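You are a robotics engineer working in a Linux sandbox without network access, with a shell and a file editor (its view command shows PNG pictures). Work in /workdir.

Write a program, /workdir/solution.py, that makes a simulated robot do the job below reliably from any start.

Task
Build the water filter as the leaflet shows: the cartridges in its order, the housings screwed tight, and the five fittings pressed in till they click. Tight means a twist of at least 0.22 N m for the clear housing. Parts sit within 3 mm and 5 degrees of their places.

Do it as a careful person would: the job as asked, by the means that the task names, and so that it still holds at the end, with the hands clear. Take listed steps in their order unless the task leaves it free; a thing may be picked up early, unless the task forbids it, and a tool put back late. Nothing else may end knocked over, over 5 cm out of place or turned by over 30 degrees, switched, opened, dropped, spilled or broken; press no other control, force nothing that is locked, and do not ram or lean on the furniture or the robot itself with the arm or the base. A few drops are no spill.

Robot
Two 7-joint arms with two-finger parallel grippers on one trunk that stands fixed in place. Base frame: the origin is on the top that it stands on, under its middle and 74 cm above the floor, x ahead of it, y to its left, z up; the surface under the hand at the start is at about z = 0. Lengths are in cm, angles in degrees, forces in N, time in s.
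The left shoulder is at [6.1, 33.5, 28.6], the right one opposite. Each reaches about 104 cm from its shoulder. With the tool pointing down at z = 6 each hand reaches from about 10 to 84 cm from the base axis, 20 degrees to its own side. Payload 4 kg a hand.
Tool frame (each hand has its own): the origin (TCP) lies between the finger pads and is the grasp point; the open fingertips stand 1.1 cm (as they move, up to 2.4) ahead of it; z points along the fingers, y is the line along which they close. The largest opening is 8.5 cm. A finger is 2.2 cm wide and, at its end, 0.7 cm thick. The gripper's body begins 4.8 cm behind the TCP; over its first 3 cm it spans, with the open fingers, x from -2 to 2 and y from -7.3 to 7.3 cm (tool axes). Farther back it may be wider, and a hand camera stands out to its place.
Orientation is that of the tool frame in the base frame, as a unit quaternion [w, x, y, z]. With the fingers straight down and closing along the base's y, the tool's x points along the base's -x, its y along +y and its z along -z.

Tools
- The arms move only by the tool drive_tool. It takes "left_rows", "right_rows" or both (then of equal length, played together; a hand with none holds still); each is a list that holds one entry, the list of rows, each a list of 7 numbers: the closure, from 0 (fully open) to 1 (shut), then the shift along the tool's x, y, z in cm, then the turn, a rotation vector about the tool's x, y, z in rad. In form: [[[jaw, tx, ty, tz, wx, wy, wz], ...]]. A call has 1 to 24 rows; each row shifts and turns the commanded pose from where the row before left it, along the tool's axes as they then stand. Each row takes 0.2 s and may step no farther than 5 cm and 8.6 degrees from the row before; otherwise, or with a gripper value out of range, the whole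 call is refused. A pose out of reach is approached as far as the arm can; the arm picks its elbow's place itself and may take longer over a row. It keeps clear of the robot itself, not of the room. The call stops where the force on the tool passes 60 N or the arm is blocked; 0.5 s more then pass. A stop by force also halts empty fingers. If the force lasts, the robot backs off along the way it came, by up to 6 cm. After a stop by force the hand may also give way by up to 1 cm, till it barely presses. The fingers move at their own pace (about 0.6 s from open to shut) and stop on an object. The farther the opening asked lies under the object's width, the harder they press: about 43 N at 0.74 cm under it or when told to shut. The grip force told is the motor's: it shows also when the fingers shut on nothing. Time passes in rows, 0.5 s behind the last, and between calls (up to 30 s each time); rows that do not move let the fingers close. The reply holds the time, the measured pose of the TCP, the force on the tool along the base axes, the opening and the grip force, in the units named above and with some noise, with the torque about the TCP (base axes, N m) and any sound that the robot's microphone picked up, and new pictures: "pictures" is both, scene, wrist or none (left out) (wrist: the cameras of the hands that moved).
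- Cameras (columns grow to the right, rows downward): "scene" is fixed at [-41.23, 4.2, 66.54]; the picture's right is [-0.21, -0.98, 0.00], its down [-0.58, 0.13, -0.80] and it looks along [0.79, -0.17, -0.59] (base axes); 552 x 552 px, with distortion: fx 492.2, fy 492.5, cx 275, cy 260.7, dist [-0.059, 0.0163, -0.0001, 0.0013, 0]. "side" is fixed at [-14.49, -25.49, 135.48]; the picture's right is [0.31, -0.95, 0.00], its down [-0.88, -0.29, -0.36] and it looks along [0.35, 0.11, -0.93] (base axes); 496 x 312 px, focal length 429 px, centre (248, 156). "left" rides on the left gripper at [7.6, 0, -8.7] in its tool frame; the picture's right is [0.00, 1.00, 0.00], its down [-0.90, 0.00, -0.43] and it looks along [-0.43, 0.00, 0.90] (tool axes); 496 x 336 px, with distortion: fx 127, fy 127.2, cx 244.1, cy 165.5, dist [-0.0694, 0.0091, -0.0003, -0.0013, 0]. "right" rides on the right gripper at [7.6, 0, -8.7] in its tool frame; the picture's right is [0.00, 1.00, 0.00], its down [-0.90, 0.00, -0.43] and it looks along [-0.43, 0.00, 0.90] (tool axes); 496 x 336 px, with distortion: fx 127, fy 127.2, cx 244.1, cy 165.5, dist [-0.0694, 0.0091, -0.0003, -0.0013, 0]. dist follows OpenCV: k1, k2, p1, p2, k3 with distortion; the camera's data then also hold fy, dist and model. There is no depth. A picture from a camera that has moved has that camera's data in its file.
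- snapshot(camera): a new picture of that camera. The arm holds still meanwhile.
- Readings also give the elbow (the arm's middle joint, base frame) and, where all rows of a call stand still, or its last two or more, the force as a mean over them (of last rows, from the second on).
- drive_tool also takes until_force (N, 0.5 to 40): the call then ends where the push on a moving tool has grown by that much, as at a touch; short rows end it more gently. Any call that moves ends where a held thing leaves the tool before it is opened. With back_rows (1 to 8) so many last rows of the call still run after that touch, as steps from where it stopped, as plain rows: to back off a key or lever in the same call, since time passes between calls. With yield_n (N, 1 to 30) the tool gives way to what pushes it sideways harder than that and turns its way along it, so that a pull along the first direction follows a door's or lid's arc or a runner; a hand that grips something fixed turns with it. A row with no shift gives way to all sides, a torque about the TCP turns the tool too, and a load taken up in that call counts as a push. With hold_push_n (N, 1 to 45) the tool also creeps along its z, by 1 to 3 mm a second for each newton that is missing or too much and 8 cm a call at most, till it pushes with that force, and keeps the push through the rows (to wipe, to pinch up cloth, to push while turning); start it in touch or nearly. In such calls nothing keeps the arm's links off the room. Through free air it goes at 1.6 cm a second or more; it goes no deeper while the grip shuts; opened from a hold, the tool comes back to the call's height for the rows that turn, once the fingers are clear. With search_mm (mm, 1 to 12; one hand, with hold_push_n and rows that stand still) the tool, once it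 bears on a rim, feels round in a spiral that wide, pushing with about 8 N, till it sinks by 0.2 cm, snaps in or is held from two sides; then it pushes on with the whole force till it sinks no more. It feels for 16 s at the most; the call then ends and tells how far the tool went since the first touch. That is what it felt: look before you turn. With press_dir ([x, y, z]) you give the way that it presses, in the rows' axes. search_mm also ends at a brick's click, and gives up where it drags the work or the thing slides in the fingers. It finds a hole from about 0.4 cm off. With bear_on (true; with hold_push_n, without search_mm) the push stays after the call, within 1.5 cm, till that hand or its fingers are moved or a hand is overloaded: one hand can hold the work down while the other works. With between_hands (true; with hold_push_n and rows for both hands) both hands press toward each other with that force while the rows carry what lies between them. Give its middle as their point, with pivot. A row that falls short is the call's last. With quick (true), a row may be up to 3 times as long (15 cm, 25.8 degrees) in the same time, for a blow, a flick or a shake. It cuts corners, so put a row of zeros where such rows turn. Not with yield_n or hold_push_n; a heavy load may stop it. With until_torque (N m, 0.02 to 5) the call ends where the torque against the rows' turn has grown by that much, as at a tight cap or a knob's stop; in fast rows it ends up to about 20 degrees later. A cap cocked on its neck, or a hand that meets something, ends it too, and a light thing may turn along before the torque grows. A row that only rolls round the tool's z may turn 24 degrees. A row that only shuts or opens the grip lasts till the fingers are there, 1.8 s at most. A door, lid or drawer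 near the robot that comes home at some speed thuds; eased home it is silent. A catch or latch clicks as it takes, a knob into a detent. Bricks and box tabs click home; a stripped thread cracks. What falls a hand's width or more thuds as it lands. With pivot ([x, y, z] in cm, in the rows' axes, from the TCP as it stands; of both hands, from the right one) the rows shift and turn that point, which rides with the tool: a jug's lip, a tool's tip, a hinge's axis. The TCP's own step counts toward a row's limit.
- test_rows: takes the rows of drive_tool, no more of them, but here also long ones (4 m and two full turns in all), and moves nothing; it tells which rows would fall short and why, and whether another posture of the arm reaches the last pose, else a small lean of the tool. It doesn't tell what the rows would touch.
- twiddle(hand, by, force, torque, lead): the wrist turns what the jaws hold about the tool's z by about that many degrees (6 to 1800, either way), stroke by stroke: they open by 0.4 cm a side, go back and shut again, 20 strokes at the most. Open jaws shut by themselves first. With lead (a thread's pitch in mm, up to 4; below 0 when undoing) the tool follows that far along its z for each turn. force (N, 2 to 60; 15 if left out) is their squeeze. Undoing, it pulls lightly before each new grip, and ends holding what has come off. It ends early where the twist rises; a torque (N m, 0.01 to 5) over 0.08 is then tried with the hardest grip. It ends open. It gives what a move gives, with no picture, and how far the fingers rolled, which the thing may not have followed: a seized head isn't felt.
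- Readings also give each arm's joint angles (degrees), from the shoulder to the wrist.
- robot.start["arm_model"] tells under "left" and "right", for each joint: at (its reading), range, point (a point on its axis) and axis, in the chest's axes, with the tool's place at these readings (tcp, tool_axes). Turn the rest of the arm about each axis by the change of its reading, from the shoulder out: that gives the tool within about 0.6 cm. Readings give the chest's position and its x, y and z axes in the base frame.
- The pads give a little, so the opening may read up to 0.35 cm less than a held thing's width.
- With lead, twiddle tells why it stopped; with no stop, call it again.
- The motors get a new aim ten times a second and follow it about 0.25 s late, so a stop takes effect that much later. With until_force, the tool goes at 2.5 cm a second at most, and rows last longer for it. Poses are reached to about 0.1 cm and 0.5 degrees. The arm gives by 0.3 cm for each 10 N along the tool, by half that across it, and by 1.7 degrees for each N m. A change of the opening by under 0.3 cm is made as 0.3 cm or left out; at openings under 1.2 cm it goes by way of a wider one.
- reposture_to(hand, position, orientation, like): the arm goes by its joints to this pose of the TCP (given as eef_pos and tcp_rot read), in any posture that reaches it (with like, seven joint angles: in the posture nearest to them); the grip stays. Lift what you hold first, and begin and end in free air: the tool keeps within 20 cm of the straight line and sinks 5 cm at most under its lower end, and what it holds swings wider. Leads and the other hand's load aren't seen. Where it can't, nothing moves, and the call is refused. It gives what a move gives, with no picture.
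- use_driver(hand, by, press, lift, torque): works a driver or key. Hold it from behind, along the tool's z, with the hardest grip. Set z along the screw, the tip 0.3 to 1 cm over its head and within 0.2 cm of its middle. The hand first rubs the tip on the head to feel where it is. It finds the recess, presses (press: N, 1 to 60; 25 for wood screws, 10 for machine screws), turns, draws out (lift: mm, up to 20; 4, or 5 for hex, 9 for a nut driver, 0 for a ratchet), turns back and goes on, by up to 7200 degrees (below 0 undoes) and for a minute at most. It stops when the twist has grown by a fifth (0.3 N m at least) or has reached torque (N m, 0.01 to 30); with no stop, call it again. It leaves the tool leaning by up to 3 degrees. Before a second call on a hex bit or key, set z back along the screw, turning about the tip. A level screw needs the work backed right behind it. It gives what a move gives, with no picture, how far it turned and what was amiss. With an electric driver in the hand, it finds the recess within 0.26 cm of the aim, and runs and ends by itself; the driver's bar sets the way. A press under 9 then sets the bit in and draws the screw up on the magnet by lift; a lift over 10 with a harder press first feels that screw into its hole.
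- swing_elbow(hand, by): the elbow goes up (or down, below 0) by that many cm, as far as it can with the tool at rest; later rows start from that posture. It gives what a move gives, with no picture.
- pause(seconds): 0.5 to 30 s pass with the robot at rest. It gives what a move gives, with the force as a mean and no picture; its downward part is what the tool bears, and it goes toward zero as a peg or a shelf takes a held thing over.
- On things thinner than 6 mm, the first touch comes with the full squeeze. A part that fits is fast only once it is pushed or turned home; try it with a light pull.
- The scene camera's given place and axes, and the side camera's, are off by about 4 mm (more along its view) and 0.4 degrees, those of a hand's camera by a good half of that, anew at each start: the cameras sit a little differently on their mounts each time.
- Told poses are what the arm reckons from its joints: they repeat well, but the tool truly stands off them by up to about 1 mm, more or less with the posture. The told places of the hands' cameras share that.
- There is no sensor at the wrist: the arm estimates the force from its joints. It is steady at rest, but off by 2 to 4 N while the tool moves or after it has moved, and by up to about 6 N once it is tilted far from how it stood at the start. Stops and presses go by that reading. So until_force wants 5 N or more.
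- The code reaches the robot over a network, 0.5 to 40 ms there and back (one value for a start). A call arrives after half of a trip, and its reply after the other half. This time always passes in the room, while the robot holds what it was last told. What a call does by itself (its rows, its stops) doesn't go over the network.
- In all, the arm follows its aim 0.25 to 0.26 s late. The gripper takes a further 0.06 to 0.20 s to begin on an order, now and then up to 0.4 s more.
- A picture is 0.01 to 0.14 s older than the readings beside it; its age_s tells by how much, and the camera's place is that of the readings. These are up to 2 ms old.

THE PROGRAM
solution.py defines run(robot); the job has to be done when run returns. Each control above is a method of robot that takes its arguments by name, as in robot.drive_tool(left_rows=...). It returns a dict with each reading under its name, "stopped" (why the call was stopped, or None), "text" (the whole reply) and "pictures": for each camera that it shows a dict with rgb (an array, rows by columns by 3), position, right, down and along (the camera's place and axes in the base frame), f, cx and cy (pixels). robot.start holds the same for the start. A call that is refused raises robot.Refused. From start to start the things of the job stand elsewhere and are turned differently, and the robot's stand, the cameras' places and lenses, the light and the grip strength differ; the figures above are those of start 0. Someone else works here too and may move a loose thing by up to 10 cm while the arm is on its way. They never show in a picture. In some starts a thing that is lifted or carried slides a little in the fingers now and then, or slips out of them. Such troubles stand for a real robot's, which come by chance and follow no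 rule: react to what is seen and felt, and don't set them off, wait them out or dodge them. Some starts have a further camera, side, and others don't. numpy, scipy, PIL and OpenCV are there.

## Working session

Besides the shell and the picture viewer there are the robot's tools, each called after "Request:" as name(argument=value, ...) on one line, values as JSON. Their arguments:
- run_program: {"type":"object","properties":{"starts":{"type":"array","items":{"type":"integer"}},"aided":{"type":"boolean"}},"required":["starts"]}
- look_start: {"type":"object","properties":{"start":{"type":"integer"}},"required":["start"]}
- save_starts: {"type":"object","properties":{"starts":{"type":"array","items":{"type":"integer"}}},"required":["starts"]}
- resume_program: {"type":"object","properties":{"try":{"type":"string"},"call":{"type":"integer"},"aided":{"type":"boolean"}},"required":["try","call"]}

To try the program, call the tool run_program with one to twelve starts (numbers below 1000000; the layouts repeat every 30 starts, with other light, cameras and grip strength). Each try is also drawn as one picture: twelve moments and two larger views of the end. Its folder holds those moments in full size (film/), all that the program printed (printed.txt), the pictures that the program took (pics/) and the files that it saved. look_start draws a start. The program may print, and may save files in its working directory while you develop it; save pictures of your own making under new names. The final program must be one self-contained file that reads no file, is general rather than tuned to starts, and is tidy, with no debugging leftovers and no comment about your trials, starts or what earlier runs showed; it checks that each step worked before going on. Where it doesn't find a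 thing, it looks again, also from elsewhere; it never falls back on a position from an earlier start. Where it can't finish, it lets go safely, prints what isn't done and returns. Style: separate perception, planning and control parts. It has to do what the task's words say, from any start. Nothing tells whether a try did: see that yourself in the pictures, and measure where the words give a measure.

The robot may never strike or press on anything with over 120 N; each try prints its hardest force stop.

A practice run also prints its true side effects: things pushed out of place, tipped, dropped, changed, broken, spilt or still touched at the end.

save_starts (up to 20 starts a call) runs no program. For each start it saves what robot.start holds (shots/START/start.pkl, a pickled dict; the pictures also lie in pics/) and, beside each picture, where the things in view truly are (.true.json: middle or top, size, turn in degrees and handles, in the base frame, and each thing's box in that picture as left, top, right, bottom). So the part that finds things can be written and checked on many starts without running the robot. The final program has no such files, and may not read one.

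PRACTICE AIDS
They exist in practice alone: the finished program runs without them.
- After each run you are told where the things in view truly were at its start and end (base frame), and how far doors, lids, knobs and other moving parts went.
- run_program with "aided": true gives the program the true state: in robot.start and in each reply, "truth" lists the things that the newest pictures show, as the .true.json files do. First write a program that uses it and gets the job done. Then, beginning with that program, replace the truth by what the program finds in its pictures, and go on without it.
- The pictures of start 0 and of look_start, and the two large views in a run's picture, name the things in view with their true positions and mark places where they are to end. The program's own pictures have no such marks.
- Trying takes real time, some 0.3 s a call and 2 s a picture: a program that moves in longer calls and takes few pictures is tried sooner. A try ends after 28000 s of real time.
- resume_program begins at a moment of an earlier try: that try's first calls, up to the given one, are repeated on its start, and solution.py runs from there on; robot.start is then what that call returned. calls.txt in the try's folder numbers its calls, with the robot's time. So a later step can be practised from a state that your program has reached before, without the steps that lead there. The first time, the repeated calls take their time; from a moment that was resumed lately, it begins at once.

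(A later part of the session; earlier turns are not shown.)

View /workdir/runs/040_start81/film.png

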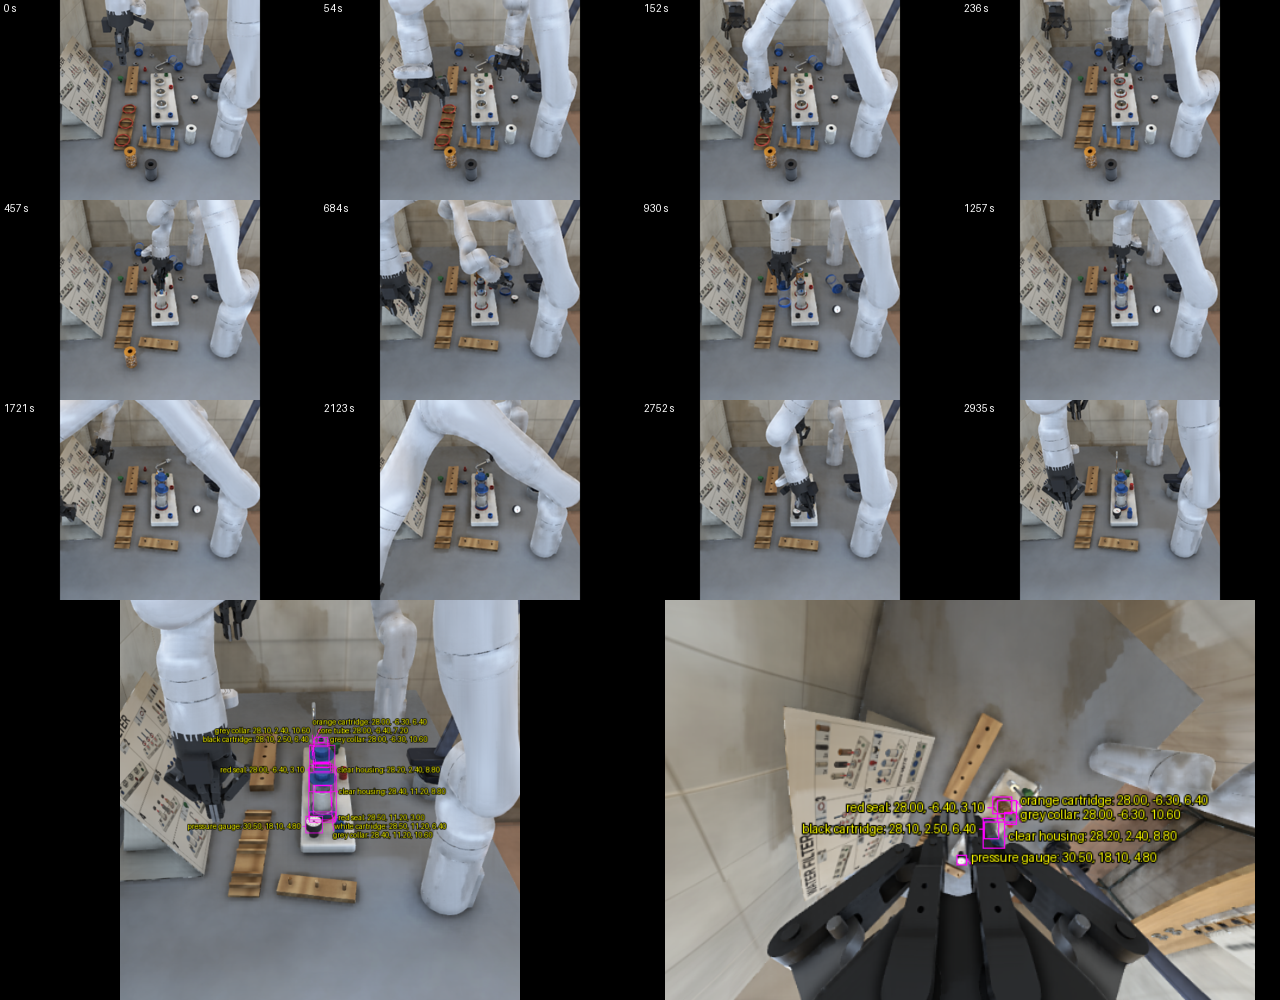

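```bash
cd /workdir/dev; cat lg; ./lg 040_start81 512 524 m | cut -c1-260; echo; ./lg 040_start81 592 600 m | cut -c1-260; cat src/i_scout.py
```

```text
#!/bin/bash
# lg run from to : compact log between call numbers; 4th arg q keeps joints
python3 - "$@" <<'P'
import sys,re
run,a,b=sys.argv[1],int(sys.argv[2]),int(sys.argv[3]); mode=sys.argv[4] if len(sys.argv)>4 else ''
n=0
for l in open(f'/workdir/runs/{run}/log.txt'):
    m=re.match(r'\s+#(\d+)',l)
    if m: n=int(m[1])
    if not a<=n<=b: continue
    if 's' in mode and m and 'STOP' not in l and 'heard' not in l: continue
    if 'path cost' in l and 'p' not in mode: continue
    if 'manifold support' in l and 'm' not in mode: continue
    l=re.sub(r"stops so far: [^|]*?N( \| )?",'',l); l=re.sub(r" STOP .*",'',l)
    l=re.sub(r"stopped in row (\d+) \(\w+ hand\): ",r'!r\1 ',l).replace('the force on the tool changed by as much as was asked','touch').replace('; the commanded pose is now the measured one','')
    l=l.replace("{'until_force': ",'{uf').replace('drive ','').replace(', ',',')
    if 'q' not in mode: l=re.sub(r" q\[[^\]]*\]",'',l)
    if 'M' not in mode: l=re.sub(r" M-?[\d.]+",'',l)
    l=re.sub(r' +',' ',l).replace('[ ','[').strip()
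    if 'view' in l and m: l=l.split(' eye')[0]
    print(l[:190])
P
#512 view 114 left
leaning 0.50 lean 2
locate housing score 0.50 newest 0.51 lean 0 at [15.64 -2.28 5.51] moved [-0. -0. 0.]
take housing left cost 1.8 pitch 0 width 3.4 open 5.6 via None
#513 l n1 t697 p[15.61,-2.25,17.32] F[1.4,1.0,-0.1] w5.68
#514 l n9 {uf8.0} t700 p[15.64,-2.26,13.07] F[-2.5,1.2,0.0] w5.68
#515 l n5 {uf8.0} t701 p[15.64,-2.29,11.88] F[-1.5,-0.6,1.4] w5.68
#516 l n1 t702 p[15.64,-2.25,11.91] F[-2.0,-2.3,0.0] w3.28
grasp width 3.28 of 3.40 error [-0.02 -0.01 0.01] force [-2. -2.3 0. ] grip 55.7
#517 l n4 t704 p[15.61,-2.17,16.48] F[-0.8,-0.2,-0.2] w3.28
#518 l n10 t705 p[21.61,4.84,22.36] F[-2.2,-1.3,0.7] w0.0 heard: thud | !r5 the held thing left the tool
PRINT the housing of socket 1: the left arm was stopped on its way: !r5 the held thing left the tool
#519 l n2 t706 p[21.58,4.84,27.42] F[-0.6,-1.0,0.4] w0.0
#520 l n5 t707 p[21.65,7.68,16.79] F[-3.2,-0.4,1.3] w0.0 heard: thud,thud,thud,thud
#521 view 115 left
#522 l n8 t710 p[27.79,11.69,15.3] F[-2.7,-2.6,0.9] w0.0
#523 view 116 left
manifold support 0.15 moved [0.17 -0.09] -0.62
#524 view 117 scene
manifold anew 0.38 moved [0.37 -2.11] 12.64 TAKEN

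#592 l n1 t851 p[15.73,-2.08,17.36] F[-1.0,-1.0,2.5] w5.64
#593 l n9 {uf8.0} t854 p[15.7,-2.05,13.15] F[-1.7,-0.8,1.0] w5.64
#594 l n5 {uf8.0} t855 p[15.7,-2.13,11.92] F[-3.1,0.9,2.5] w5.64
#595 l n1 t857 p[15.69,-2.13,11.93] F[-2.8,0.2,2.5] w3.28
grasp width 3.28 of 3.40 error [0.02 0.05 -0.01] force [-2.8 0.2 2.5] grip 56.0
#596 l n4 t858 p[15.71,-2.13,16.37] F[-1.7,-1.2,-0.7] w3.28
#597 l n6 t860 p[21.2,7.96,17.41] F[-2.8,0.3,0.6] w0.0 !r6 the held thing left the tool
PRINT the housing of socket 1: the left arm was stopped on its way: !r6 the held thing left the tool
#598 l n2 t861 p[21.16,8.01,22.39] F[-1.4,0.3,0.0] w0.0
#599 l n5 t863 p[13.78,1.6,15.04] F[-1.4,-0.3,-0.5] w0.0
#600 view 141 left
class Scout:
    """Finds and measures things, taking the cameras to where they are needed."""

    SURVEY_SPOTS = ((44, 20), (44, -15), (15, -20), (12, 20), (-14, -20), (-16, 20), (-43, -15), (-43, 20))

    def __init__(self, rig, pilot, world):
        self.rig, self.pilot, self.world = rig, pilot, world

    def glance(self, target, distance, hands=HANDS, **wishes):
        """One view in a list, or none if no camera gets there."""
        try:
            return [self.pilot.look(target, distance, hands, **wishes)]
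        except NoWay:
            return []

    def pair(self, target, distance, hands=HANDS):
        """Views of a point from two sides."""
        views = [self.pilot.look(target, distance, hands)]
        return views + self.glance(target, distance, hands, earlier=[views[0].eye])

    def calibrate_cameras(self):
        """Shows the manifold to each hand's camera from four sides, which tells how that sits on its mount."""
        rig, world, views = self.rig, self.world, []
        spots = box_points(BENCH_LOW, BENCH_HIGH - [0, 20], 2.5)
        rig.bench = apply(world.room, np.c_[spots, np.zeros(len(spots))])
        line = apply(world.manifold, np.linspace((-13, -1, 3.5), (13, -1, 3.5), 14))
        for hand in HANDS:
            target = line[np.abs(norm((line - rig.arms[hand].shoulder)[:, :2]) - 44).argmin()]
            yaws = yaw_and_tilt(rig.tool(hand))[0] + np.copysign(np.arange(4) * np.pi / 2, rig.joints(hand)[6])
            for yaw in yaws:
                views += self.glance(target, 22, (hand,), yaw=yaw)
        self.track_manifold(views[-2:])
        at = fit(MANIFOLD, world.manifold, views, [1, 1, 0, 0, 0, 0.05], reaches=(6, 4))[0]
        world.manifold = calibrate(MANIFOLD, at, views, rig.mounts)
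        return views

    def survey(self, views=()):
        """Looks over the whole bench for the leaflet, the racks and the parts that aren't known."""
        world, views = self.world, list(views)
        for spot in self.SURVEY_SPOTS:
            views += self.glance(apply(world.room, (*spot, 0.0)), 28)
        if not world.surveyed:
            world.leaflet = find_leaflet(views, world.leaflet)
        self.take_stock(views, world.surveyed)
        world.surveyed = True

    def look_around(self, centre, radius=14.0):
        """Takes stock again where something has been moved or has fallen."""
        target = centre * [1, 1, 0] + 2 * EZ
        views = self.glance(target, 24)
        views += self.glance(target, 24, earlier=[view.eye for view in views])
        if views:
            self.take_stock(views, True, centre, radius)

    def look_for(self, thing):
        """Looks for a part round its last place, and then all over the bench."""
        self.world.things.remove(thing)
        missing = self.world.missing(thing.kind)
        self.look_around(thing.centre)
        if self.world.missing(thing.kind) >= missing:
            self.survey()

    def take_stock(self, views, anywhere, centre=None, radius=None):
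        """Brings the world up to date from the views. While parts are missing it adds views of doubtful spots."""
        world, visited = self.world, []
        if world.surveyed:
            self.track_manifold(views)
        plan = world.plan_of(views, centre, radius)
        world.racks = find_racks(plan, world.open_bench(plan), world.racks if world.surveyed else {})
        for thing in world.loose():
            near = best_views(views, thing.centre, 3)
            if near and near[0].scale(thing.centre) > 3.5 and settle(thing.kind, thing.at, near)[1] < 0.13:
                world.things.remove(thing)
        for _ in range(8 if centre is None else 2):
            doubtful = world.take_stock(plan)
            doubtful = world.take_stock(plan, True) if anywhere else doubtful
            if not any(map(world.missing, KIT)):
                break
            coverage = cv2.blur(plan.coverage(), (7, 7))
            poor = plan.peaks(np.where(world.in_reach(plan, self.rig.arms), 1 / (1 + coverage), 0), 9, 12, 0)
            targets = [thing.centre for thing in doubtful[:3]] + [plan.points[cell].astype(float) for cell in poor]
            for target in targets:
                if all(norm(target - earlier) > 4 for earlier in visited):
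                    visited.append(target)
                    views = views + self.glance(target, 20)
                    break
            plan = world.plan_of(views, centre, radius)
        for thing in doubtful if anywhere else ():
            near = best_views(views, thing.centre, 3)
            if near and world.missing(thing.kind):
                thing.at, score = tumble(thing.kind, thing.at, near, 1.5)
                LOG(f"    tumble {thing.kind} {score:.2f} at {thing.centre} lean {np.degrees(lean(thing.at)):.0f}")  #DBG
                if score > SURE[thing.kind] + 0.11 and world.has_room_for(thing):
                    world.things.append(thing)

    def read_leaflet(self):
        """The order of the cartridges from the gauge's end. Views are added till one order clearly suits best."""
        target, misfits, eyes = apply(self.world.leaflet @ LEAFLET_LEAN, CARTRIDGE_DRAWING), np.zeros(len(ORDERS)), []
        for distance in (20, 20, 26, 16, 30, 20):
            for view in self.glance(target, distance, earlier=eyes[-1:]):
                eyes.append(view.eye)
                misfits += cartridge_misfits(view, self.world.leaflet)
            LOG(f"    leaflet {misfits}")  #DBG
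            if np.ptp(np.sort(misfits)[:2]) > 0.65:
                return ORDERS[misfits.argmin()]
        raise Trouble("the leaflet can't be read")

    def track_manifold(self, views):
        """Follows the manifold, which stands loose and may have swung round a socket. Tells how far it has gone."""
        world, shape = self.world, self.world.assembly()

        def fitted(guess):
            return fit(shape, guess, views, [0.5, 0.5, 0, 0, 0, 0.02], reaches=(5, 3, 1.5))

        at, support = fitted(world.manifold)
        LOG(f"    manifold support {support:.2f} moved {apply(inverse(world.manifold), at[:3, 3])[:2]} {np.degrees(heading((inverse(world.manifold) @ at)[:3, 0])):.2f}")  #DBG
        if support < 0.34:
            guesses = [turned(world.manifold, about(EZ, angle * DEG), apply(world.manifold, (*place, 0)))
                       for place in SOCKETS for angle in (-13, -8, -4, 4, 8, 13)]
            guesses += [world.manifold @ pose(direction(angle)) for angle in np.arange(4) * np.pi / 2]
            if support < 0.18:
                guess = find_manifold(views + [self.rig.view("scene")])[0]
                guesses.append(fit(shape, guess, views, [1, 1, 0, 0, 0, 0.05], reaches=(7, 4))[0])
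            found, better = fitted(best_of(map(fitted, guesses))[0])
            LOG(f"    manifold anew {better:.2f} moved {apply(inverse(world.manifold), found[:3, 3])[:2]} {np.degrees(heading((inverse(world.manifold) @ found)[:3, 0])):.2f} {'TAKEN' * (better > 1.35 * support + 0.05)}")  #DBG
            at = found if better > 1.35 * support + 0.05 else at if support > 0.1 else world.manifold
        gone = norm(apply(at, shape.a) - apply(world.manifold, shape.a)).max()
        world.move_manifold(at)
        return gone

    def mouth(self, seat, views):
        """The point, at the bench's level, over which a part has to be lowered to meet its seat."""
        world, shape = self.world, FITS[seat.kind].mouth
        at = world.pose_of(seat, 0.0)
        if shape is TUBE_END:
            tubes = [thing for thing in world.things if thing.built and thing.kind == "tube"]
            tube = min(tubes, key=lambda thing: norm(thing.centre - at[:3, 3]))
            at[:2, 3] = apply(tube.at, (0, 0, TUBE_TOP - PLATE_TOP))[:2]
        if shape is not None:
            found, support = fit(shape, at, views, [0.4, 0.4, 0, 0, 0, 0], reaches=(4, 2.5, 1.5))
            LOG(f"    mouth support {support:.2f} off axis {apply(inverse(world.pose_of(seat, 0.0)), found[:3, 3])[:2]} singles", *[(lambda f: f"{(f[0] - found)[:2, 3]}{f[1]:.2f}")(fit(shape, found, [v], [0.4, 0.4, 0, 0, 0, 0], reaches=(2, 1.5))) for v in views])  #DBG
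            if support < 0.12:
                raise Trouble("its seat can't be made out")
            at = shifted(at, ramp(support, 0.1, 0.3) * (found - at)[:3, 3])
        return at[:3, 3]

    def measure(self, thing, views):
        """Finds a part's pose round its last place, at rest or leaning. Tells whether it was made out."""
        world, kind = self.world, thing.kind
        plan = world.plan_of(views, thing.centre, 3.0)
        near = norm((plan.points - thing.centre)[..., :2]) < 3.0
        floors = [(z, cells & near, rests) for z, cells, rests in world.floors(plan, kind, [thing])]
        at, score = (leaning if kind == "tap" else settle)(kind, thing.at, views)
        finds = [(at, 1.1 * score)] + search(kind, plan, floors, 2)
        at, score = best_of(finds)
        if len(views) > 1:
            if kind == "tap" or abs(np.sin(2 * lean(at))) > 0.1:
                at = match(kind, at, views, [0.3, 0.3, 0.2, 0.08, 0.08, 0.08], (3, 2, 1.5))[0]
            free, better = best_of(leaning(kind, guess, views) for guess, _ in finds[:5])
            LOG(f"    leaning {better:.2f} lean {np.degrees(lean(free)):.0f} {'TAKEN' * bool(better > 1.35 * score + 0.05)}")  #DBG
            at, score = (free, better) if better > 1.35 * score + 0.05 else (at, score)
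        if kind == "tap" and apply(at, 2.4 * EZ)[2] < 2.3 and lean(at) > 60 * DEG:
            at = grounded(at, views)
        LOG(f"    locate {kind} score {score:.2f} newest {match(kind, at, views[-1:], np.zeros(6), (1.5,))[1]:.2f} lean {np.degrees(lean(at)):.0f} at {apply(at, thing.shape.middle)} moved {apply(at, thing.shape.middle) - thing.centre}")  #DBG
        if score > SURE[kind]:
            thing.at = facing(kind, at, views)
        return score > SURE[kind]

    def locate(self, thing, hands=HANDS, least=1, **wishes):
        """Looks at a part from ever new sides till it is made out. If it isn't, it is looked for and the step ends."""
        views = []
        for _ in range(3):
            views += self.glance(thing.centre, 16, hands, earlier=thing.eyes[-3:], **wishes)
            thing.eyes += [view.eye for view in views[-1:]]
            if len(views) >= least and self.measure(thing, views):
                return views
        if views:
            self.look_for(thing)
            raise Lost("the part is no longer where it was")
        return views

    def still_there(self, thing, view):
        return match(thing.kind, thing.at, [view], np.zeros(6), (1.5,))[1] > 0.4 * SURE[thing.kind]

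    def on_seat(self, seat, views):
        """The pose in which the part would sit on its seat, and how well the pictures agree."""
        kind, sway = seat.kind, 0.05 * (seat.kind in ("tube", "tap"))
        self.track_manifold(views)
        home, shape = self.world.pose_of(seat, FITS[kind].home), SEATED.get(kind, seat.thing.shape)
        at, slack = home @ spun(self.world.spin_of(seat.thing)), [0.02 if sway else 0.3] * 2 + [0, sway, sway, 0]
        if kind == "tap" and len(views) > 1:
            at = facing(kind, at, views)
        if kind == "housing":
            at = home = shifted(home, 0.6 * EZ)
        at, score = scored(shape, at, views, slack, pivot=home[:3, 3])
        if kind == "collar":
            bare_tube = fit(TUBE_END, self.world.pose_of(seat, 0.0), views, [0.4, 0.4, 0, 0, 0, 0])[1]
            LOG(f"    collar {score:.2f} bare {bare_tube:.2f}")  #DBG
            score *= ramp(score / (bare_tube + 0.01), 0.3, 0.5)
        if PORT_LOOKS.get(kind) == MARKS[kind]:
            bore = Shape([drum(PORT_TOP - 0.05, PORT_TOP, 0.35, PORT_LOOKS[kind])])
            LOG(f"    bore covered {likeness(bore, self.world.pose_of(seat, 0.0), views):.2f}")  #DBG
            score *= ramp(likeness(bore, self.world.pose_of(seat, 0.0), views), 0.5, 0.8)
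        LOG(f"    inspect {kind} score {score:.2f} off {(at - home)[:3, 3]} lean {np.degrees(lean(at)):.1f}")  #DBG
        return at, score * (norm((at - home)[:3, 3]) < (0.25 if kind == "seal" else 0.4))

    def confirm(self, seat, views, least):
        """Whether the part is on its seat, and whether it is seen at all. In doubt other poses are weighed too."""
        thing, home = seat.thing, self.world.pose_of(seat, FITS[seat.kind].home)
        target = apply(home, thing.shape.middle)
        views = views or [self.pilot.look(target, 17)]
        for _ in range(2):
            at, score = self.on_seat(seat, views)
            if score > (0.33 if seat.kind == "seal" else 0.22):
                thing.at = at
                return True, True
            views = views + self.glance(target, 15, earlier=[view.eye for view in views])
        at, score = self.on_seat(seat, views)
        other_pose, other_score = tumble(seat.kind, at, views)
        apart = cdist(apply(at, thing.shape.hull), apply(other_pose, thing.shape.hull)).min(1).max()
        LOG(f"    confirm {score:.2f} against {other_score:.2f} apart {apart:.2f} at {(inverse(home) @ other_pose)[:3, 3]} lean {np.degrees(lean(other_pose)):.0f}")  #DBG
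        seated = score > least and (apart < 0.65 or other_score < 1.3 * score + 0.05)
        thing.at = at if seated else other_pose
        return seated, seated or other_score > SURE[seat.kind]

    def look_again(self, seat):
        """A part that was missed on its seat and doesn't turn up elsewhere may be there after all."""
        world = self.world
        trial = replace(seat, thing=Thing(seat.kind, world.pose_of(seat, FITS[seat.kind].home), built=True))
        if self.confirm(trial, [], 0.2)[0]:
            if not world.missing(seat.kind):
                world.things.remove(world.loose(seat.kind)[-1])
            world.things.append(trial.thing)
            seat.thing, seat.doubted = trial.thing, False
```

```bash
cd /workdir/dev; for s in 72 73 74 75 76 77 78 79 80 81 82 83; do r=040_start$s; echo "== $s $(grep -c 'manifold anew' ../runs/$r/log.txt) of $(grep -c 'manifold support' ../runs/$r/log.txt)"; awk '/^ *#[0-9]/{n=$1} /manifold support/{s=$0} /manifold anew.*TAKEN/{print n, s, $0}' ../runs/$r/log.txt | tr -s ' '; done; ./lg 040_start81 476 492 m | cut -c1-200
```

```text
== 72 17 of 106
#413 manifold support 0.00 moved [0. 0.] -0.00 manifold anew 0.18 moved [-14.1 32.98] 176.58 TAKEN
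#443 manifold support 0.08 moved [ 0.28 -0.15] 0.26 manifold anew 0.48 moved [-7.19 28.92] -169.91 TAKEN
#753 manifold support 0.17 moved [-0.09 0.02] -2.23 manifold anew 0.43 moved [-0.03 0.02] -11.89 TAKEN
== 73 9 of 98
== 74 9 of 100
== 75 15 of 101
#823 manifold support 0.16 moved [-0.23 0.04] -0.63 manifold anew 0.40 moved [-0.22 0.03] -5.02 TAKEN
== 76 32 of 122
== 77 24 of 108
== 78 16 of 96
== 79 10 of 100
== 80 10 of 98
== 81 16 of 111
#487 manifold support 0.00 moved [0. 0.] -0.00 manifold anew 0.33 moved [-0.07 2.22] -12.86 TAKEN
#524 manifold support 0.15 moved [ 0.17 -0.09] -0.62 manifold anew 0.38 moved [ 0.37 -2.11] 12.64 TAKEN
== 82 12 of 99
#1051 manifold support 0.08 moved [-0.09 -0.19] 0.71 manifold anew 0.35 moved [ 0.07 -0.68] -2.66 TAKEN
== 83 9 of 97
#476 r n9 t640 p[36.25,-44.57,15.27] F[0.1,1.8,0.0] w7.88
#477 r n4 t642 p[35.6,-46.14,9.7] F[-0.4,1.1,2.4] w7.88
#478 view 104 right
locate housing score 0.02 newest 0.02 lean 90 at [42.28 -48.02 2.8 ] moved [2.12 -1.81 -0. ]
#479 r n4 t643 p[33.04,-49.15,8.6] F[-1.3,3.1,1.3] w7.88
#480 view 105 right
leaning 0.02 lean 88
locate housing score 0.02 newest 0.02 lean 90 at [42.65 -47.86 2.8 ] moved [2.5 -1.65 -0. ]
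#481 r n6 t646 p[41.33,-39.92,9.96] F[-1.1,0.3,0.4] w7.88
#482 view 106 right
leaning 0.01 lean 89
locate housing score 0.01 newest 0.00 lean 90 at [40.53 -48.79 2.8 ] moved [0.37 -2.58 -0. ]
#483 r n3 t648 p[37.55,-44.78,16.79] F[-0.8,0.6,-0.5] w7.88
#484 view 107 right
#485 r n6 t649 p[41.9,-32.54,10.47] F[0.1,1.1,3.2] w7.88
#486 view 108 right
manifold support 0.00 moved [0. 0.] -0.00
#487 view 109 scene
manifold anew 0.33 moved [-0.07 2.22] -12.86 TAKEN
PRINT the housing of socket 1: the part is no longer where it was
remedy raise_elbow right
#488 swing r n0 {'by': 4.1769450555285985} t657 p[41.92,-32.51,10.51] F[1.4,1.0,0.9] w7.88
#489 r n4 t658 p[43.28,-46.12,9.87] F[-0.5,2.1,1.2] w7.88
#490 view 110 right
locate housing score 0.33 newest 0.30 lean 90 at [47.06 -48.36 2.8 ] moved [-0.07 -0.02 -0. ]
#491 r n10 t662 p[48.29,-46.69,14.46] F[1.7,0.5,1.0] w7.88
#492 r n8 t664 p[49.33,-43.35,8.42] F[1.8,2.0,1.3] w7.88
```

```bash
cd /workdir/dev; for s in 75 82; do grep -n "60 N" ../runs/040_start$s/log.txt | head -3 | cut -c1-260; done; sed -n 1,200p src/d_perception.py
```

```text
1426:  #832 twidd l n0 {'by': 1200, 'force': 25, 'torque': 0.15, 'lead': 3} t1369 p[22.3, 3.5, 16.73] F[1.7, 0.2, 0.9] M0.04 w4.91 q[8, 44, -84, 116, 47, 67, 138] stops so far: 1, the hardest at 60 N | stopped: the force on the tool passed its limit at 60 N (t
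1427:  #833 drive l n3  t1370 p[22.39, 3.4, 16.55] F[2.9, -1.1, 2.4] M-1.22 w3.32 q[31, 20, -37, 116, 14, 49, 113] stops so far: 1, the hardest at 60 N 
1428:  #834 drive l n1  t1371 p[22.3, 3.47, 16.64] F[1.5, -0.2, 2.6] M-0.02 w3.32 q[30, 20, -38, 117, 14, 49, 115] stops so far: 1, the hardest at 60 N 
1474:  #876 drive l n1  t1413 p[29.84, 17.64, 9.18] F[-2.0, 1.5, 0.1] M0.01 w0.0 q[-3, 28, -33, 128, 9, 35, 114] heard: snap | stops so far: 1, the hardest at 60 N | stopped in row 1 (left hand): the force on the tool passed its limit at 60 N (the readings are
1475:  #877 drive l n1  t1414 p[29.83, 17.68, 9.4] F[-0.9, 1.9, 0.3] M0.01 w0.0 q[-3, 27, -34, 128, 8, 35, 115] stops so far: 1, the hardest at 60 N 
1476:  #878 drive l n1  t1414 p[29.8, 17.66, 10.35] F[0.3, 1.5, -1.3] M-0.13 w0.0 q[-4, 26, -35, 127, 8, 37, 115] stops so far: 1, the hardest at 60 N 
# ======================================================================================
# Perception
# ======================================================================================

def ramp(x, low, high):
    return np.clip((x - low) / (high - low), 0, 1)


def sample(image, pixels):
    flat = np.clip(pixels, -9, 9999).reshape(1, -1, 2).astype(np.float32)
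    if not flat.size:
        return np.zeros(pixels.shape[:-1] + image.shape[2:], np.float32)
    chunks = [cv2.remap(image, flat[:, i:i + 30000], None, cv2.INTER_LINEAR, borderMode=cv2.BORDER_REPLICATE)[0]
              for i in range(0, flat.shape[1], 30000)]
    return np.concatenate(chunks).reshape(pixels.shape[:-1] + image.shape[2:])


class View:
    """A picture with its camera, its colours measured against the bench and the robot masked out."""

    def __init__(self, picture, blockers, bench, camera=None):
        self.camera = camera
        axes = np.array([picture["right"], picture["down"], picture["along"]]).T
        self.told = self.frame = pose(picture["position"], Rotation.from_matrix(axes).as_matrix())
        self.focal = np.array([picture["f"], picture.get("fy", picture["f"])])
        self.centre = np.array([picture["cx"], picture["cy"]]) - 0.5
        self.dist = np.array(picture.get("dist", np.zeros(5)), float)
        rgb = picture["rgb"].astype(np.float32)
        self.size = np.array(rgb.shape[1::-1])
        self.depth = self._depth_of(blockers)
        grey = sample(rgb, self.project(bench)[self.sees(bench)])
        self.colour = rgb / np.maximum(np.median(grey if len(grey) > 30 else rgb.reshape(-1, 3), 0), 20)
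        self.features = {}

    @property
    def eye(self):
        return self.frame[:3, 3]

    def project(self, points):
        local = (points - self.eye) @ self.frame[:3, :3]
        z = np.maximum(local[..., 2], 0.25 * norm(local[..., :2]) + 1e-6)
        x, y = local[..., 0] / z, local[..., 1] / z
        k1, k2, p1, p2, k3 = self.dist
        r2 = x * x + y * y
        held = np.minimum(r2, 1.6 * dot(self.size / self.focal, self.size / self.focal) / 4)
        gain = 1 + held * (k1 + held * (k2 + held * k3))
        return np.stack([x * gain + 2 * p1 * x * y + p2 * (r2 + 2 * x * x),
                         y * gain + p1 * (r2 + 2 * y * y) + 2 * p2 * x * y], -1) * self.focal + self.centre

    def rays(self, pixels):
        flat = cv2.undistortPointsIter(((pixels - self.centre) / self.focal).reshape(-1, 1, 2), np.eye(3),
                                       self.dist, None, None, (cv2.TERM_CRITERIA_COUNT, 15, 0))[:, 0]
        return unit(np.c_[flat, np.ones(len(flat))]) @ self.frame[:3, :3].T

    def _depth_of(self, blockers):
        width, height = (self.size + 2) // 3
        rows, columns = grid(np.arange(height) * 3.0 + 1, np.arange(width) * 3.0 + 1)
        rays = self.rays(np.c_[columns, rows]).astype(np.float32)
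        depth = np.full(len(rays), 999, np.float32)
        for *centre, radius in blockers:
            line = np.array(centre) - self.eye
            if norm(line) > radius + 0.3:
                hit = rays @ unit(line).astype(np.float32) > np.sqrt(1 - (radius / norm(line)) ** 2)
                depth[hit] = np.minimum(depth[hit], norm(line))
        return cv2.erode(depth.reshape(height, width), np.ones((3, 3), np.uint8))

    def sees(self, points, pixels=None):
        pixels = self.project(points) if pixels is None else pixels
        inside = ((pixels > 2) & (pixels < self.size - 3)).all(-1)
        cell = (np.clip(pixels, 0, self.size - 1) / 3).astype(int)
        return inside & (norm(points - self.eye) < self.depth[cell[..., 1], cell[..., 0]])

    def scale(self, points):
        """Pixels to the cm at these points."""
        return self.focal[0] / np.maximum(norm(points - self.eye), 1)

    def feature(self, name):
        """A map of how much each pixel looks like one thing: 0 to 1, or -1 to 1 for light against dark."""
        if name not in self.features:
            self.features[name] = np.rint(self._feature(name) * 100).astype(np.int8)
        return self.features[name] * np.float32(0.01)

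    def _feature(self, name):
        r, g, b = np.moveaxis(self.colour, -1, 0)
        light = (r + g + b) / 3
        soft = light + 0.25
        if name == "red":
            return ramp(np.minimum(r - 2 * g + b, r - b) / soft, 0.12, 0.5)
        if name == "needle":
            return ramp((r - (g + b) / 2) / soft, -0.1, 0.5)
        if name == "green":
            return ramp((g - np.maximum(r, b)) / soft, 0.05, 0.25)
        if name == "blue":
            return ramp(np.minimum(b - r, 3 * (b - g)) / soft, 0.18, 0.45)
        if name == "warm":
            return ramp((r - b) / soft, 0.25, 0.5) * (1 - self.feature("red"))
        if name == "wood":
            return ramp((r - b) / soft, 0.14, 0.32) * (1 - self.feature("red"))
        plain = 1 - ramp(np.ptp(self.colour, axis=-1) / soft, 0.22, 0.45)
        if name == "white":
            return ramp(light, 1.15, 1.45) * plain
        if name == "black":
            return ramp(light, 0.72, 0.48) * plain
        if name == "light":
            return ramp(light, 0.6, 2.2)
        if name == "plain":
            return plain
        if name == "shine":
            return ramp(cv2.morphologyEx(light, cv2.MORPH_GRADIENT, np.ones((5, 5))), 0.15, 0.45) * plain
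        if name == "dial":
            return self.feature("white") - self.feature("black")
        around = cv2.medianBlur(np.clip(light * 100, 0, 255).astype(np.uint8), 25) / np.float32(100)
        contrast = (light - around) / (around + 0.1) * plain
        return np.clip(contrast / np.where(contrast > 0, 0.25, 0.5), -1, 1)


def measure_edges(shape, at, view, reach):
    """For each edge point of the shape: its place, pixels per cm of motion, the offset found and its strength."""
    spacing = np.clip(2.5 / view.scale(at[:3, 3]), 0.25, 0.9)
    points, normals, behind, ahead = shape.edges(apply(inverse(at), view.eye), spacing)
    points, normals = apply(at, points), normals @ at[:3, :3].T
    seen = view.sees(points)
    points, normals, behind, ahead = points[seen], normals[seen], behind[seen], ahead[seen]
    pixels = view.project(points)
    along = unit(view.project(points + 0.01 * np.cross(normals, unit(points - view.eye))) - pixels)
    across = along[:, ::-1] * [1, -1]
    rate = dot(view.project(points + 0.01 * normals) - pixels, across) / 0.01
    across *= np.sign(rate)[:, None]
    steps = np.arange(-reach - 1.25, reach + 1.3, 0.5)
    line = pixels[:, None] + steps[:, None] * across[:, None]
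    profile = sum(sample(view.colour, line + side * along[:, None]) for side in (-0.7, 0, 0.7)) / 3
    change = profile[:, 3:] - profile[:, :-3]
    steps = steps[:-3] + 0.75
    hue = HUE[ahead] - HUE[behind]
    level = BRIGHTNESS[ahead] - BRIGHTNESS[behind]
    sign = np.where((level > 0).all(1), 1, 0) - np.where((level < 0).all(1), 1, 0)
    light = np.where(sign[:, None] == 0, np.abs(change.mean(-1)), sign[:, None] * change.mean(-1))
    response = np.maximum(np.where(norm(hue)[:, None] > 0.2, dot(change, unit(hue)[:, None]), light), 0)
    left, middle, right = response[:, :-2], response[:, 1:-1], response[:, 2:]
    merit = np.sqrt(middle) * np.exp(-(steps[1:-1] / reach) ** 2) * ((middle >= left) & (middle >= right))
    best = np.arange(len(points)), merit.argmax(1)
    left, middle, right = left[best], middle[best], right[best]
    offset = steps[1:-1][best[1]] + np.clip(0.25 * (right - left) / (2 * middle - left - right + 1e-6), -0.3, 0.3)
    strength = ramp(middle, 0.02, 0.12) * (merit[best] > 0) * np.where((norm(hue) > 0.2) | (sign != 0), 1, 0.6)
    return points, normals * np.abs(rate)[:, None], offset, strength


def motion_rows(points, gradients, frame):
    """How each edge point's offset grows with a shift along and a turn about the frame's axes."""
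    axes = frame[:3, :3]
    return np.c_[gradients @ axes, np.cross(points - frame[:3, 3], gradients) @ axes]


def nudge(frame, step):
    return frame @ pose(step[:3], from_rotvec(step[3:])) @ inverse(frame)


def robust_step(rows, offsets, weights, slack, spent, reach):
    """Least squares with outliers weighed down; slack is how far each unknown is expected to go."""
    prior = np.diag(1 / np.square(slack))
    step = np.zeros(rows.shape[1])
    for width in (reach, 0.6 * reach, 0.35 * reach, 0.25 * reach):
        w = weights / (1 + ((offsets - rows @ step) / width) ** 2) ** 2
        step = np.linalg.solve(rows.T @ (rows * w[:, None]) + prior, rows.T @ (w * offsets) - prior @ spent)
    return step


def fit(shape, at, views, slack, axes=np.eye(3), pivot=None, reaches=(4, 3, 2, 1.5)):
    """Moves a shape until its edges lie on those of the pictures. Gives the pose and the share of edges met."""
    frame = pose(apply(at, shape.hull.mean(0)) if pivot is None else pivot, axes)
    spent, support = np.zeros(6), 0.0
    for reach in reaches:
        points, gradients, offsets, strengths = (
            np.concatenate(x) for x in zip(*(measure_edges(shape, at, view, reach) for view in views)))
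        if len(points) < 8:
            return at, 0.0
        rows = motion_rows(points, gradients, frame)
        step = robust_step(rows, offsets, strengths, np.maximum(slack, 1e-4), spent, reach)
        motion = nudge(frame, step)
        at, frame, spent = motion @ at, pose(apply(motion, frame[:3, 3]), axes), spent + step
        support = float(np.mean(strengths * np.exp(-((offsets - rows @ step) / 0.8) ** 2)))
    return at, support


def calibrate(shape, at, views, mounts):
    """Finds the manifold's pose and how each hand camera sits on its mount, from views all round it."""
    names = list(mounts)
    slack = np.r_[[5, 5, 0.03, 1e-4, 1e-4, 1], np.tile([0.25, 0.25, 0.5] + [0.005] * 3, len(names))]
    spent = np.zeros(len(slack))
    for reach in (4, 3, 2, 1.5, 1.5):
        blocks = []
        for view in views:
            view.frame = view.told @ mounts[view.camera]
            points, gradients, offsets, strengths = measure_edges(shape, at, view, reach)
            rows = np.zeros((len(points), len(slack)))
            first = 6 + 6 * names.index(view.camera)
            rows[:, :6] = motion_rows(points, gradients, at)
            rows[:, first:first + 6] = -motion_rows(points, gradients, view.frame)
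            blocks.append((rows, offsets, 0.3 * strengths))
        step = robust_step(*(np.concatenate(x) for x in zip(*blocks)), slack, spent, reach)
```

```bash
cd /workdir/dev; cat t72.py | head -60; cat src/f_world.py; grep -n "def best_views" -A8 src/*.py; grep -n "def find_manifold" -A32 src/d_perception.py
```

```text
from t44 import *
from sol import *
import fake,time
def setup(run,k):
    w,seats=ck(run,k)
    c=pickle.load(open(sorted(glob.glob(f'/workdir/runs/{run}/ckpt/{k:02d}*'))[0],'rb'))
    r=fake.Fake(0); r.start.update(c['state']); rig=Rig(r)
    return w,seats,rig
if __name__=='__main__':
  for run in ('035_start35','035_start41','035_start40'):
    w,seats,rig=setup(run,19)
    t=w.loose('knob')[0]
    if run.endswith('40'): t.at=pose((9.57,-38,0),about(EZ,0))@rest_pose('knob',LYING)
    print(run,t.centre, np.degrees(lean(t.at)))
    sol_=w.solids(without=[t]); g=grips_of('knob'); src=stance_of(w,t); tg=seat_stance(w,seats[19])
    for n,s in (('src',src),('tg',tg)):
        m=best_move(rig.arms,sol_,g,s,s); print(' ',n,m and (m.hand,m.costs[:3],(s.at@m.tools[0])[:3,2],m.widths[0]))
        for h in HANDS:
            c=stance_costs(rig.arms[h],sol_,g,s); ok=np.isfinite(c).any(1)
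            p=np.degrees(np.arccos(-g.tools[ok,0,2,2])).round(); print('   ',h,sorted(set(zip(p.astype(int).tolist(),g.widths[ok].round(1).tolist()))))
    t0=time.time(); m=plan_move(rig.arms,w,t,seats[19]); print(' plan',m and (m.hand,m.costs[0],m.stopover),time.time()-t0)
# ======================================================================================
# Planning: the things on the bench
# ======================================================================================

# The score from which a part counts as seen. A collar has no colour, so that stray edges suit it more easily.
SURE = {**dict.fromkeys(KIT, 0.22), "collar": 0.38}


@dataclass(eq=False)
class Thing:
    kind: str
    at: np.ndarray
    built: bool = False
    eyes: list = field(default_factory=list)
    tries: int = 0

    @property
    def shape(self):
        return SHAPES[self.kind]

    @property
    def centre(self):
        return apply(self.at, self.shape.middle)

    def solid(self, margin=0.0):
        return Drums(BULKS[self.kind], self.at, margin)


@dataclass(eq=False)
class Seat:
    """A place on the manifold, the kind of part that belongs there, and the part once it is in.

    A housing's seat covers that of a collar, which has to be there still when the housing goes on.
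    """
    kind: str
    place: tuple
    name: str
    thing: Thing = None
    done: bool = False
    doubted: bool = False
    covers: "Seat" = None


class Chances:
    """Where an opening may lie round its measured place, given the spots at which it was missed."""

    def __init__(self, centre):
        spots = box_points((-0.45, -0.45), (0.45, 0.45), 0.03)
        self.centre, self.spots = centre, centre + np.c_[spots, np.zeros(len(spots))]
        self.odds = np.exp(-norm(spots) / 0.11)
        self.near = np.exp(-(cdist(spots, spots) / 0.06) ** 2 / 2)

    def rule_out(self, point):
        self.odds *= 1 - 0.7 * np.exp(-(norm((self.spots - point)[:, :2]) / 0.045) ** 2 / 2)

    def likeliest(self):
        return self.spots[(self.near @ self.odds).argmax()]


def seats_in_order(cartridges):
    """The leaflet's steps, for its order of the cartridges."""
    layers = (["seal"] * 3, ["tube"] * 3, cartridges, ["collar"] * 3, ["housing"] * 3)
    names = {name: f"{name} cartridge" for name in CARTRIDGES}
    seats = [Seat(kind, SOCKETS[i], f"the {names.get(kind, kind)} of socket {i + 1}")
             for layer in layers for i, kind in enumerate(layer)]
    for housing, collar in zip(seats[-3:], seats[-6:]):
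        housing.covers = collar
    return seats + [Seat(kind, PORTS[kind], f"the {kind}") for kind in ("plug", "gauge", "connector", "tap", "knob")]


class World:
    """Where everything is, as far as the pictures have shown."""

    def __init__(self, manifold, posts):
        self.manifold, self.room, self.posts = manifold, manifold, posts
        self.leaflet, self.racks, self.things, self.surveyed = manifold @ LEAFLET_USUAL, {}, [], False

    def loose(self, kind=None):
        return [thing for thing in self.things if not thing.built and kind in (None, thing.kind)]

    def missing(self, kind):
        return KIT[kind] - sum(thing.kind == kind for thing in self.things)

    def pose_of(self, seat, height):
        return self.manifold @ pose((*seat.place, height))

    def spin_of(self, thing):
        """How a part is turned about the vertical, against the manifold."""
        return heading((inverse(self.manifold) @ thing.at)[:3, 0])

    def assembly(self):
        """The manifold with the parts built onto it, as one shape."""
        back = inverse(self.manifold)
        return Shape(sum((placed(thing.shape.drums, back @ thing.at) for thing in self.things
                          if thing.built and thing.kind != "seal"), MANIFOLD.drums))

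    def move_manifold(self, at):
        for thing in self.things:
            if thing.built:
                thing.at = at @ inverse(self.manifold) @ thing.at
        self.manifold = at

    def walls(self):
        return [Block(self.room, (-200, WALL_BACK, -1), (200, 200, 200)),
                Block(self.room, (WALL_RIGHT, -200, -1), (200, 200, 200))]

    def solids(self, without=()):
        half = LEAFLET_WIDTH / 2
        solids = [*self.walls(),
                  Block(self.leaflet @ LEAFLET_LEAN, (-half, 0, 0), (half, 25, LEAFLET_HEIGHT),
                        0.6 if self.surveyed else 4.5),
                  Balls(MAST_FOOT, 0.3), Balls(MAST_POLE, 1.0),
                  Block(self.manifold, PLATE_LOW, PLATE_HIGH), Drums(MANIFOLD, self.manifold)]
        for name, at in self.racks.items():
            size = RACKS[name] + (0.3, 0.3, 0)
            solids.append(Block(at, size * (-0.5, -0.5, 0), size * (0.5, 0.5, 1) - 0.2 * (name == "seal") * EZ))
            solids += [Drums(PEGS, at)] * (name == "tube")
        return solids + [thing.solid() for thing in self.things if thing not in without]

    def plan_of(self, views, centre=None, radius=None):
        """The pictures laid flat over the whole bench or round a point."""
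        if centre is not None:
            return Plan(views, centre[:2] - radius - 8, centre[:2] + radius + 8, 0.3 if radius < 8 else 0.4)
        corners = apply(self.room, np.c_[np.stack(grid(*zip(BENCH_LOW, BENCH_HIGH)), -1), np.zeros(4)])
        return Plan(views, corners.min(0)[:2], corners.max(0)[:2], 0.5)

    def open_bench(self, plan):
        half = LEAFLET_WIDTH / 2
        return (plan.within(self.room, BENCH_LOW, BENCH_HIGH) & ~plan.within(self.manifold, PLATE_LOW, PLATE_HIGH)
                & ~plan.within(self.leaflet, (-half, 0), (half, 40)))

    def in_reach(self, plan, arms):
        """The cells of the open bench on which a hand could take a part."""
        apart = np.min([norm((plan.points - arm.shoulder)[..., :2]) for arm in arms.values()], 0)
        return self.open_bench(plan) & (apart > 8) & (apart < 72) & (norm(plan.points) > 8) & (plan.points[..., 0] > 0)

    def floors(self, plan, kind, without=(), anywhere=False):
        """The heights at which a part may rest, with the free cells and the ways of resting for each."""
        points = plan.points.reshape(-1, 3)
        free = gaps([self.posts], np.c_[points + EZ, np.zeros(len(points))], 1.0, bench=False) > -0.5
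        for thing in self.things:
            if thing not in without:
                level = np.c_[points[:, :2], np.full(len(points), thing.centre[2]), np.zeros(len(points))]
                free &= gaps([thing.solid()], level, 1.0, bench=False) > 0.5
                free &= norm(points[:, :2] - thing.centre[:2]) > (3.2 if thing.kind == "seal" else 0)
        free = free.reshape(plan.points.shape[:2])
        bench, floors = self.open_bench(plan) & free, []
        for name, at in self.racks.items():
            top = plan.within(at, -RACKS[name] / 2, RACKS[name] / 2)
            bench &= ~plan.within(at, -RACKS[name] / 2 + 1, RACKS[name] / 2 - 1) | (kind == "tap")
            if name == kind or anywhere:
                floors.append((float(RACKS[name][2]), top & free, RESTS[kind] if anywhere else [UPRIGHT]))
        if anywhere:
            plate = plan.within(self.manifold, PLATE_LOW, PLATE_HIGH) & free
            for port in PORTS.values():
                plate &= norm(plan.points - apply(self.manifold, (*port, 0))) > 1.5
            floors.append((PLATE_TOP, plate, RESTS[kind]))
        return floors + [(0.0, bench, [UPRIGHT] if kind in STANDING and not anywhere else RESTS[kind])]

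    def has_room_for(self, thing):
        return self.posts.distance(apply(thing.at, thing.shape.hull)).min() > -1.0 and all(
            norm(thing.centre - known.centre) > (2.6 if known.kind == thing.kind or not known.built else 1.0)
            and known.solid().distance(thing.centre[None])[0] > 0 for known in self.things)

    def take_stock(self, plan, anywhere=False):
        """Adds the parts of the kit that the plan shows and that aren't known yet. Gives the doubtful finds."""
        doubtful = []
        for kind in KIT:
            missing = self.missing(kind)
            tries = missing + (24 if kind in ("collar", "white") else 6)
            found = search(kind, plan, self.floors(plan, kind, (), anywhere), tries) if missing else []
            for at, score in found:
                thing = Thing(kind, at)
                if missing and self.has_room_for(thing):
                    missing -= 1
                    if score > SURE[kind]:
                        self.things.append(thing)
                    else:
                        doubtful.append(thing)
        return doubtful
src/d_perception.py:339:def best_views(views, point, count):
src/d_perception.py-340-    """The views that show a point best: large, from above and not at the picture's edge."""
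src/d_perception.py-341-    merit = []
src/d_perception.py-342-    for view in views:
src/d_perception.py-343-        ray = unit(point - view.eye)
src/d_perception.py-344-        merit.append(view.scale(point) * view.sees(point + np.array([EX, -EX, EY, -EY, 2 * EZ])).mean() ** 2
src/d_perception.py-345-                     * abs(ray[2]) * ramp(ray @ view.frame[:3, 2], 0.4, 0.8))
src/d_perception.py-346-    return [views[i] for i in np.argsort(merit)[::-1][:count] if merit[i] > 0.3 * max(merit)]
src/d_perception.py-347-
289:def find_manifold(views):
290-    """The white plate with its coloured ports. Gives its pose and a score of up to about 1."""
291-    plan = Plan(views, (-15, -75), (85, 75), 0.8)
292-    spot = box_points((-0.8, -0.8), (0.8, 0.8), 0.8)
293-    template = [patch("white", PLATE_TOP, box_points(PLATE_LOW, PLATE_HIGH, 0.8), 0.8),
294-                patch("white", PLATE_TOP, frame_points(PLATE_LOW, PLATE_HIGH, 3, 0.8), -0.8)]
295-    template += [patch(PORT_LOOKS[name], 3.0, spot + PORTS[name], 0.2) for name in ("plug", "knob", "connector")]
296-    scores, angles = plan.best(template, np.arange(0, 360, 3) * DEG)
297-    cell = np.unravel_index(scores.argmax(), scores.shape)
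298-    at = pose(plan.points[cell], about(EZ, angles[cell]))
299-    at, _ = fit(MANIFOLD, at, views, [2, 2, 0, 0, 0, 0.05], reaches=(4, 3, 2))
300-    return at, float(scores[cell])
301-
302-
303-# For each part: the feature that shows it, and the looks that count for and against that feature.
304-MARKS = {"tube": "blue", "seal": "red", "white": "white", "black": "black", "orange": "warm", "collar": "relief",
305-         "housing": "blue", "plug": "red", "gauge": "dial", "connector": "blue", "knob": "green", "tap": "relief"}
306-LIKENESS = {"red": "red", "green": "green", "blue": "blue", "sky": "blue", "orange": "warm", "white": "white",
307-            "black": "black", "chrome": "shine", "steel": "shine"}
308-
309-
310-@lru_cache(None)
311-def part_template(kind, rest, floor):
312-    """What a resting part looks like from above: its marks, layer by layer, and the bare ring round it."""
313-    shape, at, mark = SHAPES[kind], shifted(rest_pose(kind, rest), floor * EZ), MARKS[kind]
314-    hull, back = apply(at, shape.hull), inverse(at)
315-    cells = box_points(hull.min(0) - 2, hull.max(0) + 2, 0.25)
316-    eye = apply(back, 900 * EZ)
317-    looks, depth = shape.cast(eye, unit(apply(back, np.c_[cells, np.zeros(len(cells))]) - eye))
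318-    covered, top = looks > 0, 900 - np.minimum(depth, 900)
319-    sign = np.ones(len(cells))
320-    sign[(looks == LOOK["black"]) & (mark == "dial")] = -1
321-    ring = kind == "collar" and rest == UPRIGHT
```

```bash
cd /workdir/dev; grep -n "def runview" -A14 t*.py | head -30; grep -n "def ck" -A10 t*.py | head -14; grep -n "^MANIFOLD" -B3 -A12 src/b_models.py; grep -n "track_manifold" src/*.py | cut -c1-140
```

```text
tv.py:53:def runview(run,i,mounts=None):
tv.py-54-    d=pickle.load(open(f'/workdir/runs/{run}/views/{i:03d}.pkl','rb'))
tv.py-55-    v=View(d['picture'],blockers(d['state'],d['camera']),d['bench'].astype(float),d['camera']); v.state=d['state']; v.n=i; v.call=d['call']
tv.py-56-    v.frame=v.told@(d['mount'] if mounts is None else mounts.get(d['camera'],np.eye(4))); return v
tv.py:57:def runviews(run): return [runview(run,i) for i in range(len(glob.glob(f'/workdir/runs/{run}/views/*.pkl')))]
tv.py-58-def ortho(views,at,z=0,low=(-62,-38),high=(62,48),cell=.2):
tv.py-59-    xs,ys=np.meshgrid(np.arange(low[0],high[0],cell),np.arange(high[1],low[1],-cell)); P=apply(at,np.stack([xs,ys,xs*0+z],-1).reshape(-1,3))
tv.py-60-    tot=0;W=0
tv.py-61-    for v in views:
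tv.py-62-        px=v.project(P); l=P-v.eye; w=(v.sees(P,px)*(v.scale(P)*l[:,2]/norm(l))**2)**2; tot=tot+sample(v.colour,px)*w[:,None]; W=W+w
tv.py-63-    return np.ascontiguousarray(np.clip(tot/(W[:,None]+1e-3)*120,0,255).astype(np.uint8).reshape(xs.shape+(3,)))
tv.py-64-def overlay(w,vs,z=1.2,cell=.14,low=(-62,-38),high=(62,36)):
tv.py-65-    im=ortho(vs,w.room,z,low,high,cell); back=inverse(w.room)
tv.py-66-    def px(p): p=apply(back,p); return np.c_[(p[:,0]-low[0])/cell,(high[1]-p[:,1])/cell].astype(np.int32)
tv.py-67-    for n,a in w.racks.items():
tv.py-68-        q=px(apply(a,RACKS[n]*np.array([[-.5,-.5,0],[.5,-.5,0],[.5,.5,0],[-.5,.5,0]]))); cv2.polylines(im,[q],True,(0,255,255),1); cv2.putText(im,n,tuple(q[0]),0,.4,(0,255,255))
tv.py-69-    cv2.polylines(im,[px(apply(w.leaflet,np.array([[-21,4,0],[-21,0,0],[21,0,0],[21,4,0.]])))],False,(0,255,0),1)
tv.py-70-    for t in w.things:
tv.py-71-        q=px(apply(t.at,t.shape.hull)); cv2.polylines(im,[cv2.convexHull(q)],True,(255,255,0),1); cv2.putText(im,t.kind[:4],tuple(q.max(0)),0,.4,(255,255,0))
t44.py:3:def ck(run,k):
t44.py-4-    c=pickle.load(open(sorted(glob.glob(f'/workdir/runs/{run}/ckpt/{k:02d}_*'))[0],'rb')); return devlog.unpack(vars(sol),c)
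t44.py-5-if __name__=='__main__':
t44.py-6-    # run ckpt kind views...
t44.py-7-    run=sys.argv[1]; w,seats=ck(run,int(sys.argv[2])); t=[t for t in w.things if t.kind==sys.argv[3]][0]
t44.py-8-    print(np.degrees(w.spin_of(t)))
t44.py-9-    sheet('a',[label(crop(runview(run,int(i)),t.shape,t.at,330,1.4),i) for i in sys.argv[4:]],4)
211-            drum(PLATE_TOP, PIN_TOP, 0.36, "soot", "white", at=at)]
212-
213-
214:MANIFOLD = Shape(sum([port_drums(*port) for port in PORTS.items()] + [socket_drums(at) for at in SOCKETS], []))
215-SOCKET = Shape(socket_drums())
216-TUBE_END = Shape([drum(CARTRIDGE_TOP, TUBE_TOP, 0.68, "sky", bore=0.42, inside="black")])
217-SEATED = {"seal": Shape(SHAPES["seal"].drums + [drum(0, SOCKET_TOP - PLATE_TOP, 2.4, "none")]),
218-          "tube": Shape(SHAPES["tube"].drums + [drum(0, SOCKET_TOP - PLATE_TOP, 2.4, "none", bore=2.11)]),
219-          "housing": Shape(SHAPES["housing"].drums[1:]),
220-          **{name: Shape(SHAPES[name].drums + [drum(0, PORT_TOP - 3.0, 1.0, "none", bore=0.52)]) for name in PORTS}}
221-
222-
223-@dataclass
224-class Fitting:
225-    """How a part goes in: the mouth that it has to meet, and some heights.
226-
src/i_scout.py:32:        self.track_manifold(views[-2:])
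src/i_scout.py:67:            self.track_manifold(views)
src/i_scout.py:108:    def track_manifold(self, views):
src/i_scout.py:188:        self.track_manifold(views)
src/j_builder.py:293:            scout.track_manifold(views)
src/j_builder.py:299:            if scout.track_manifold(views[-1:]) < 0.6:
src/j_builder.py:301:        scout.track_manifold(views)
src/j_builder.py:509:            self.scout.track_manifold([self.pilot.view(hand)])
```

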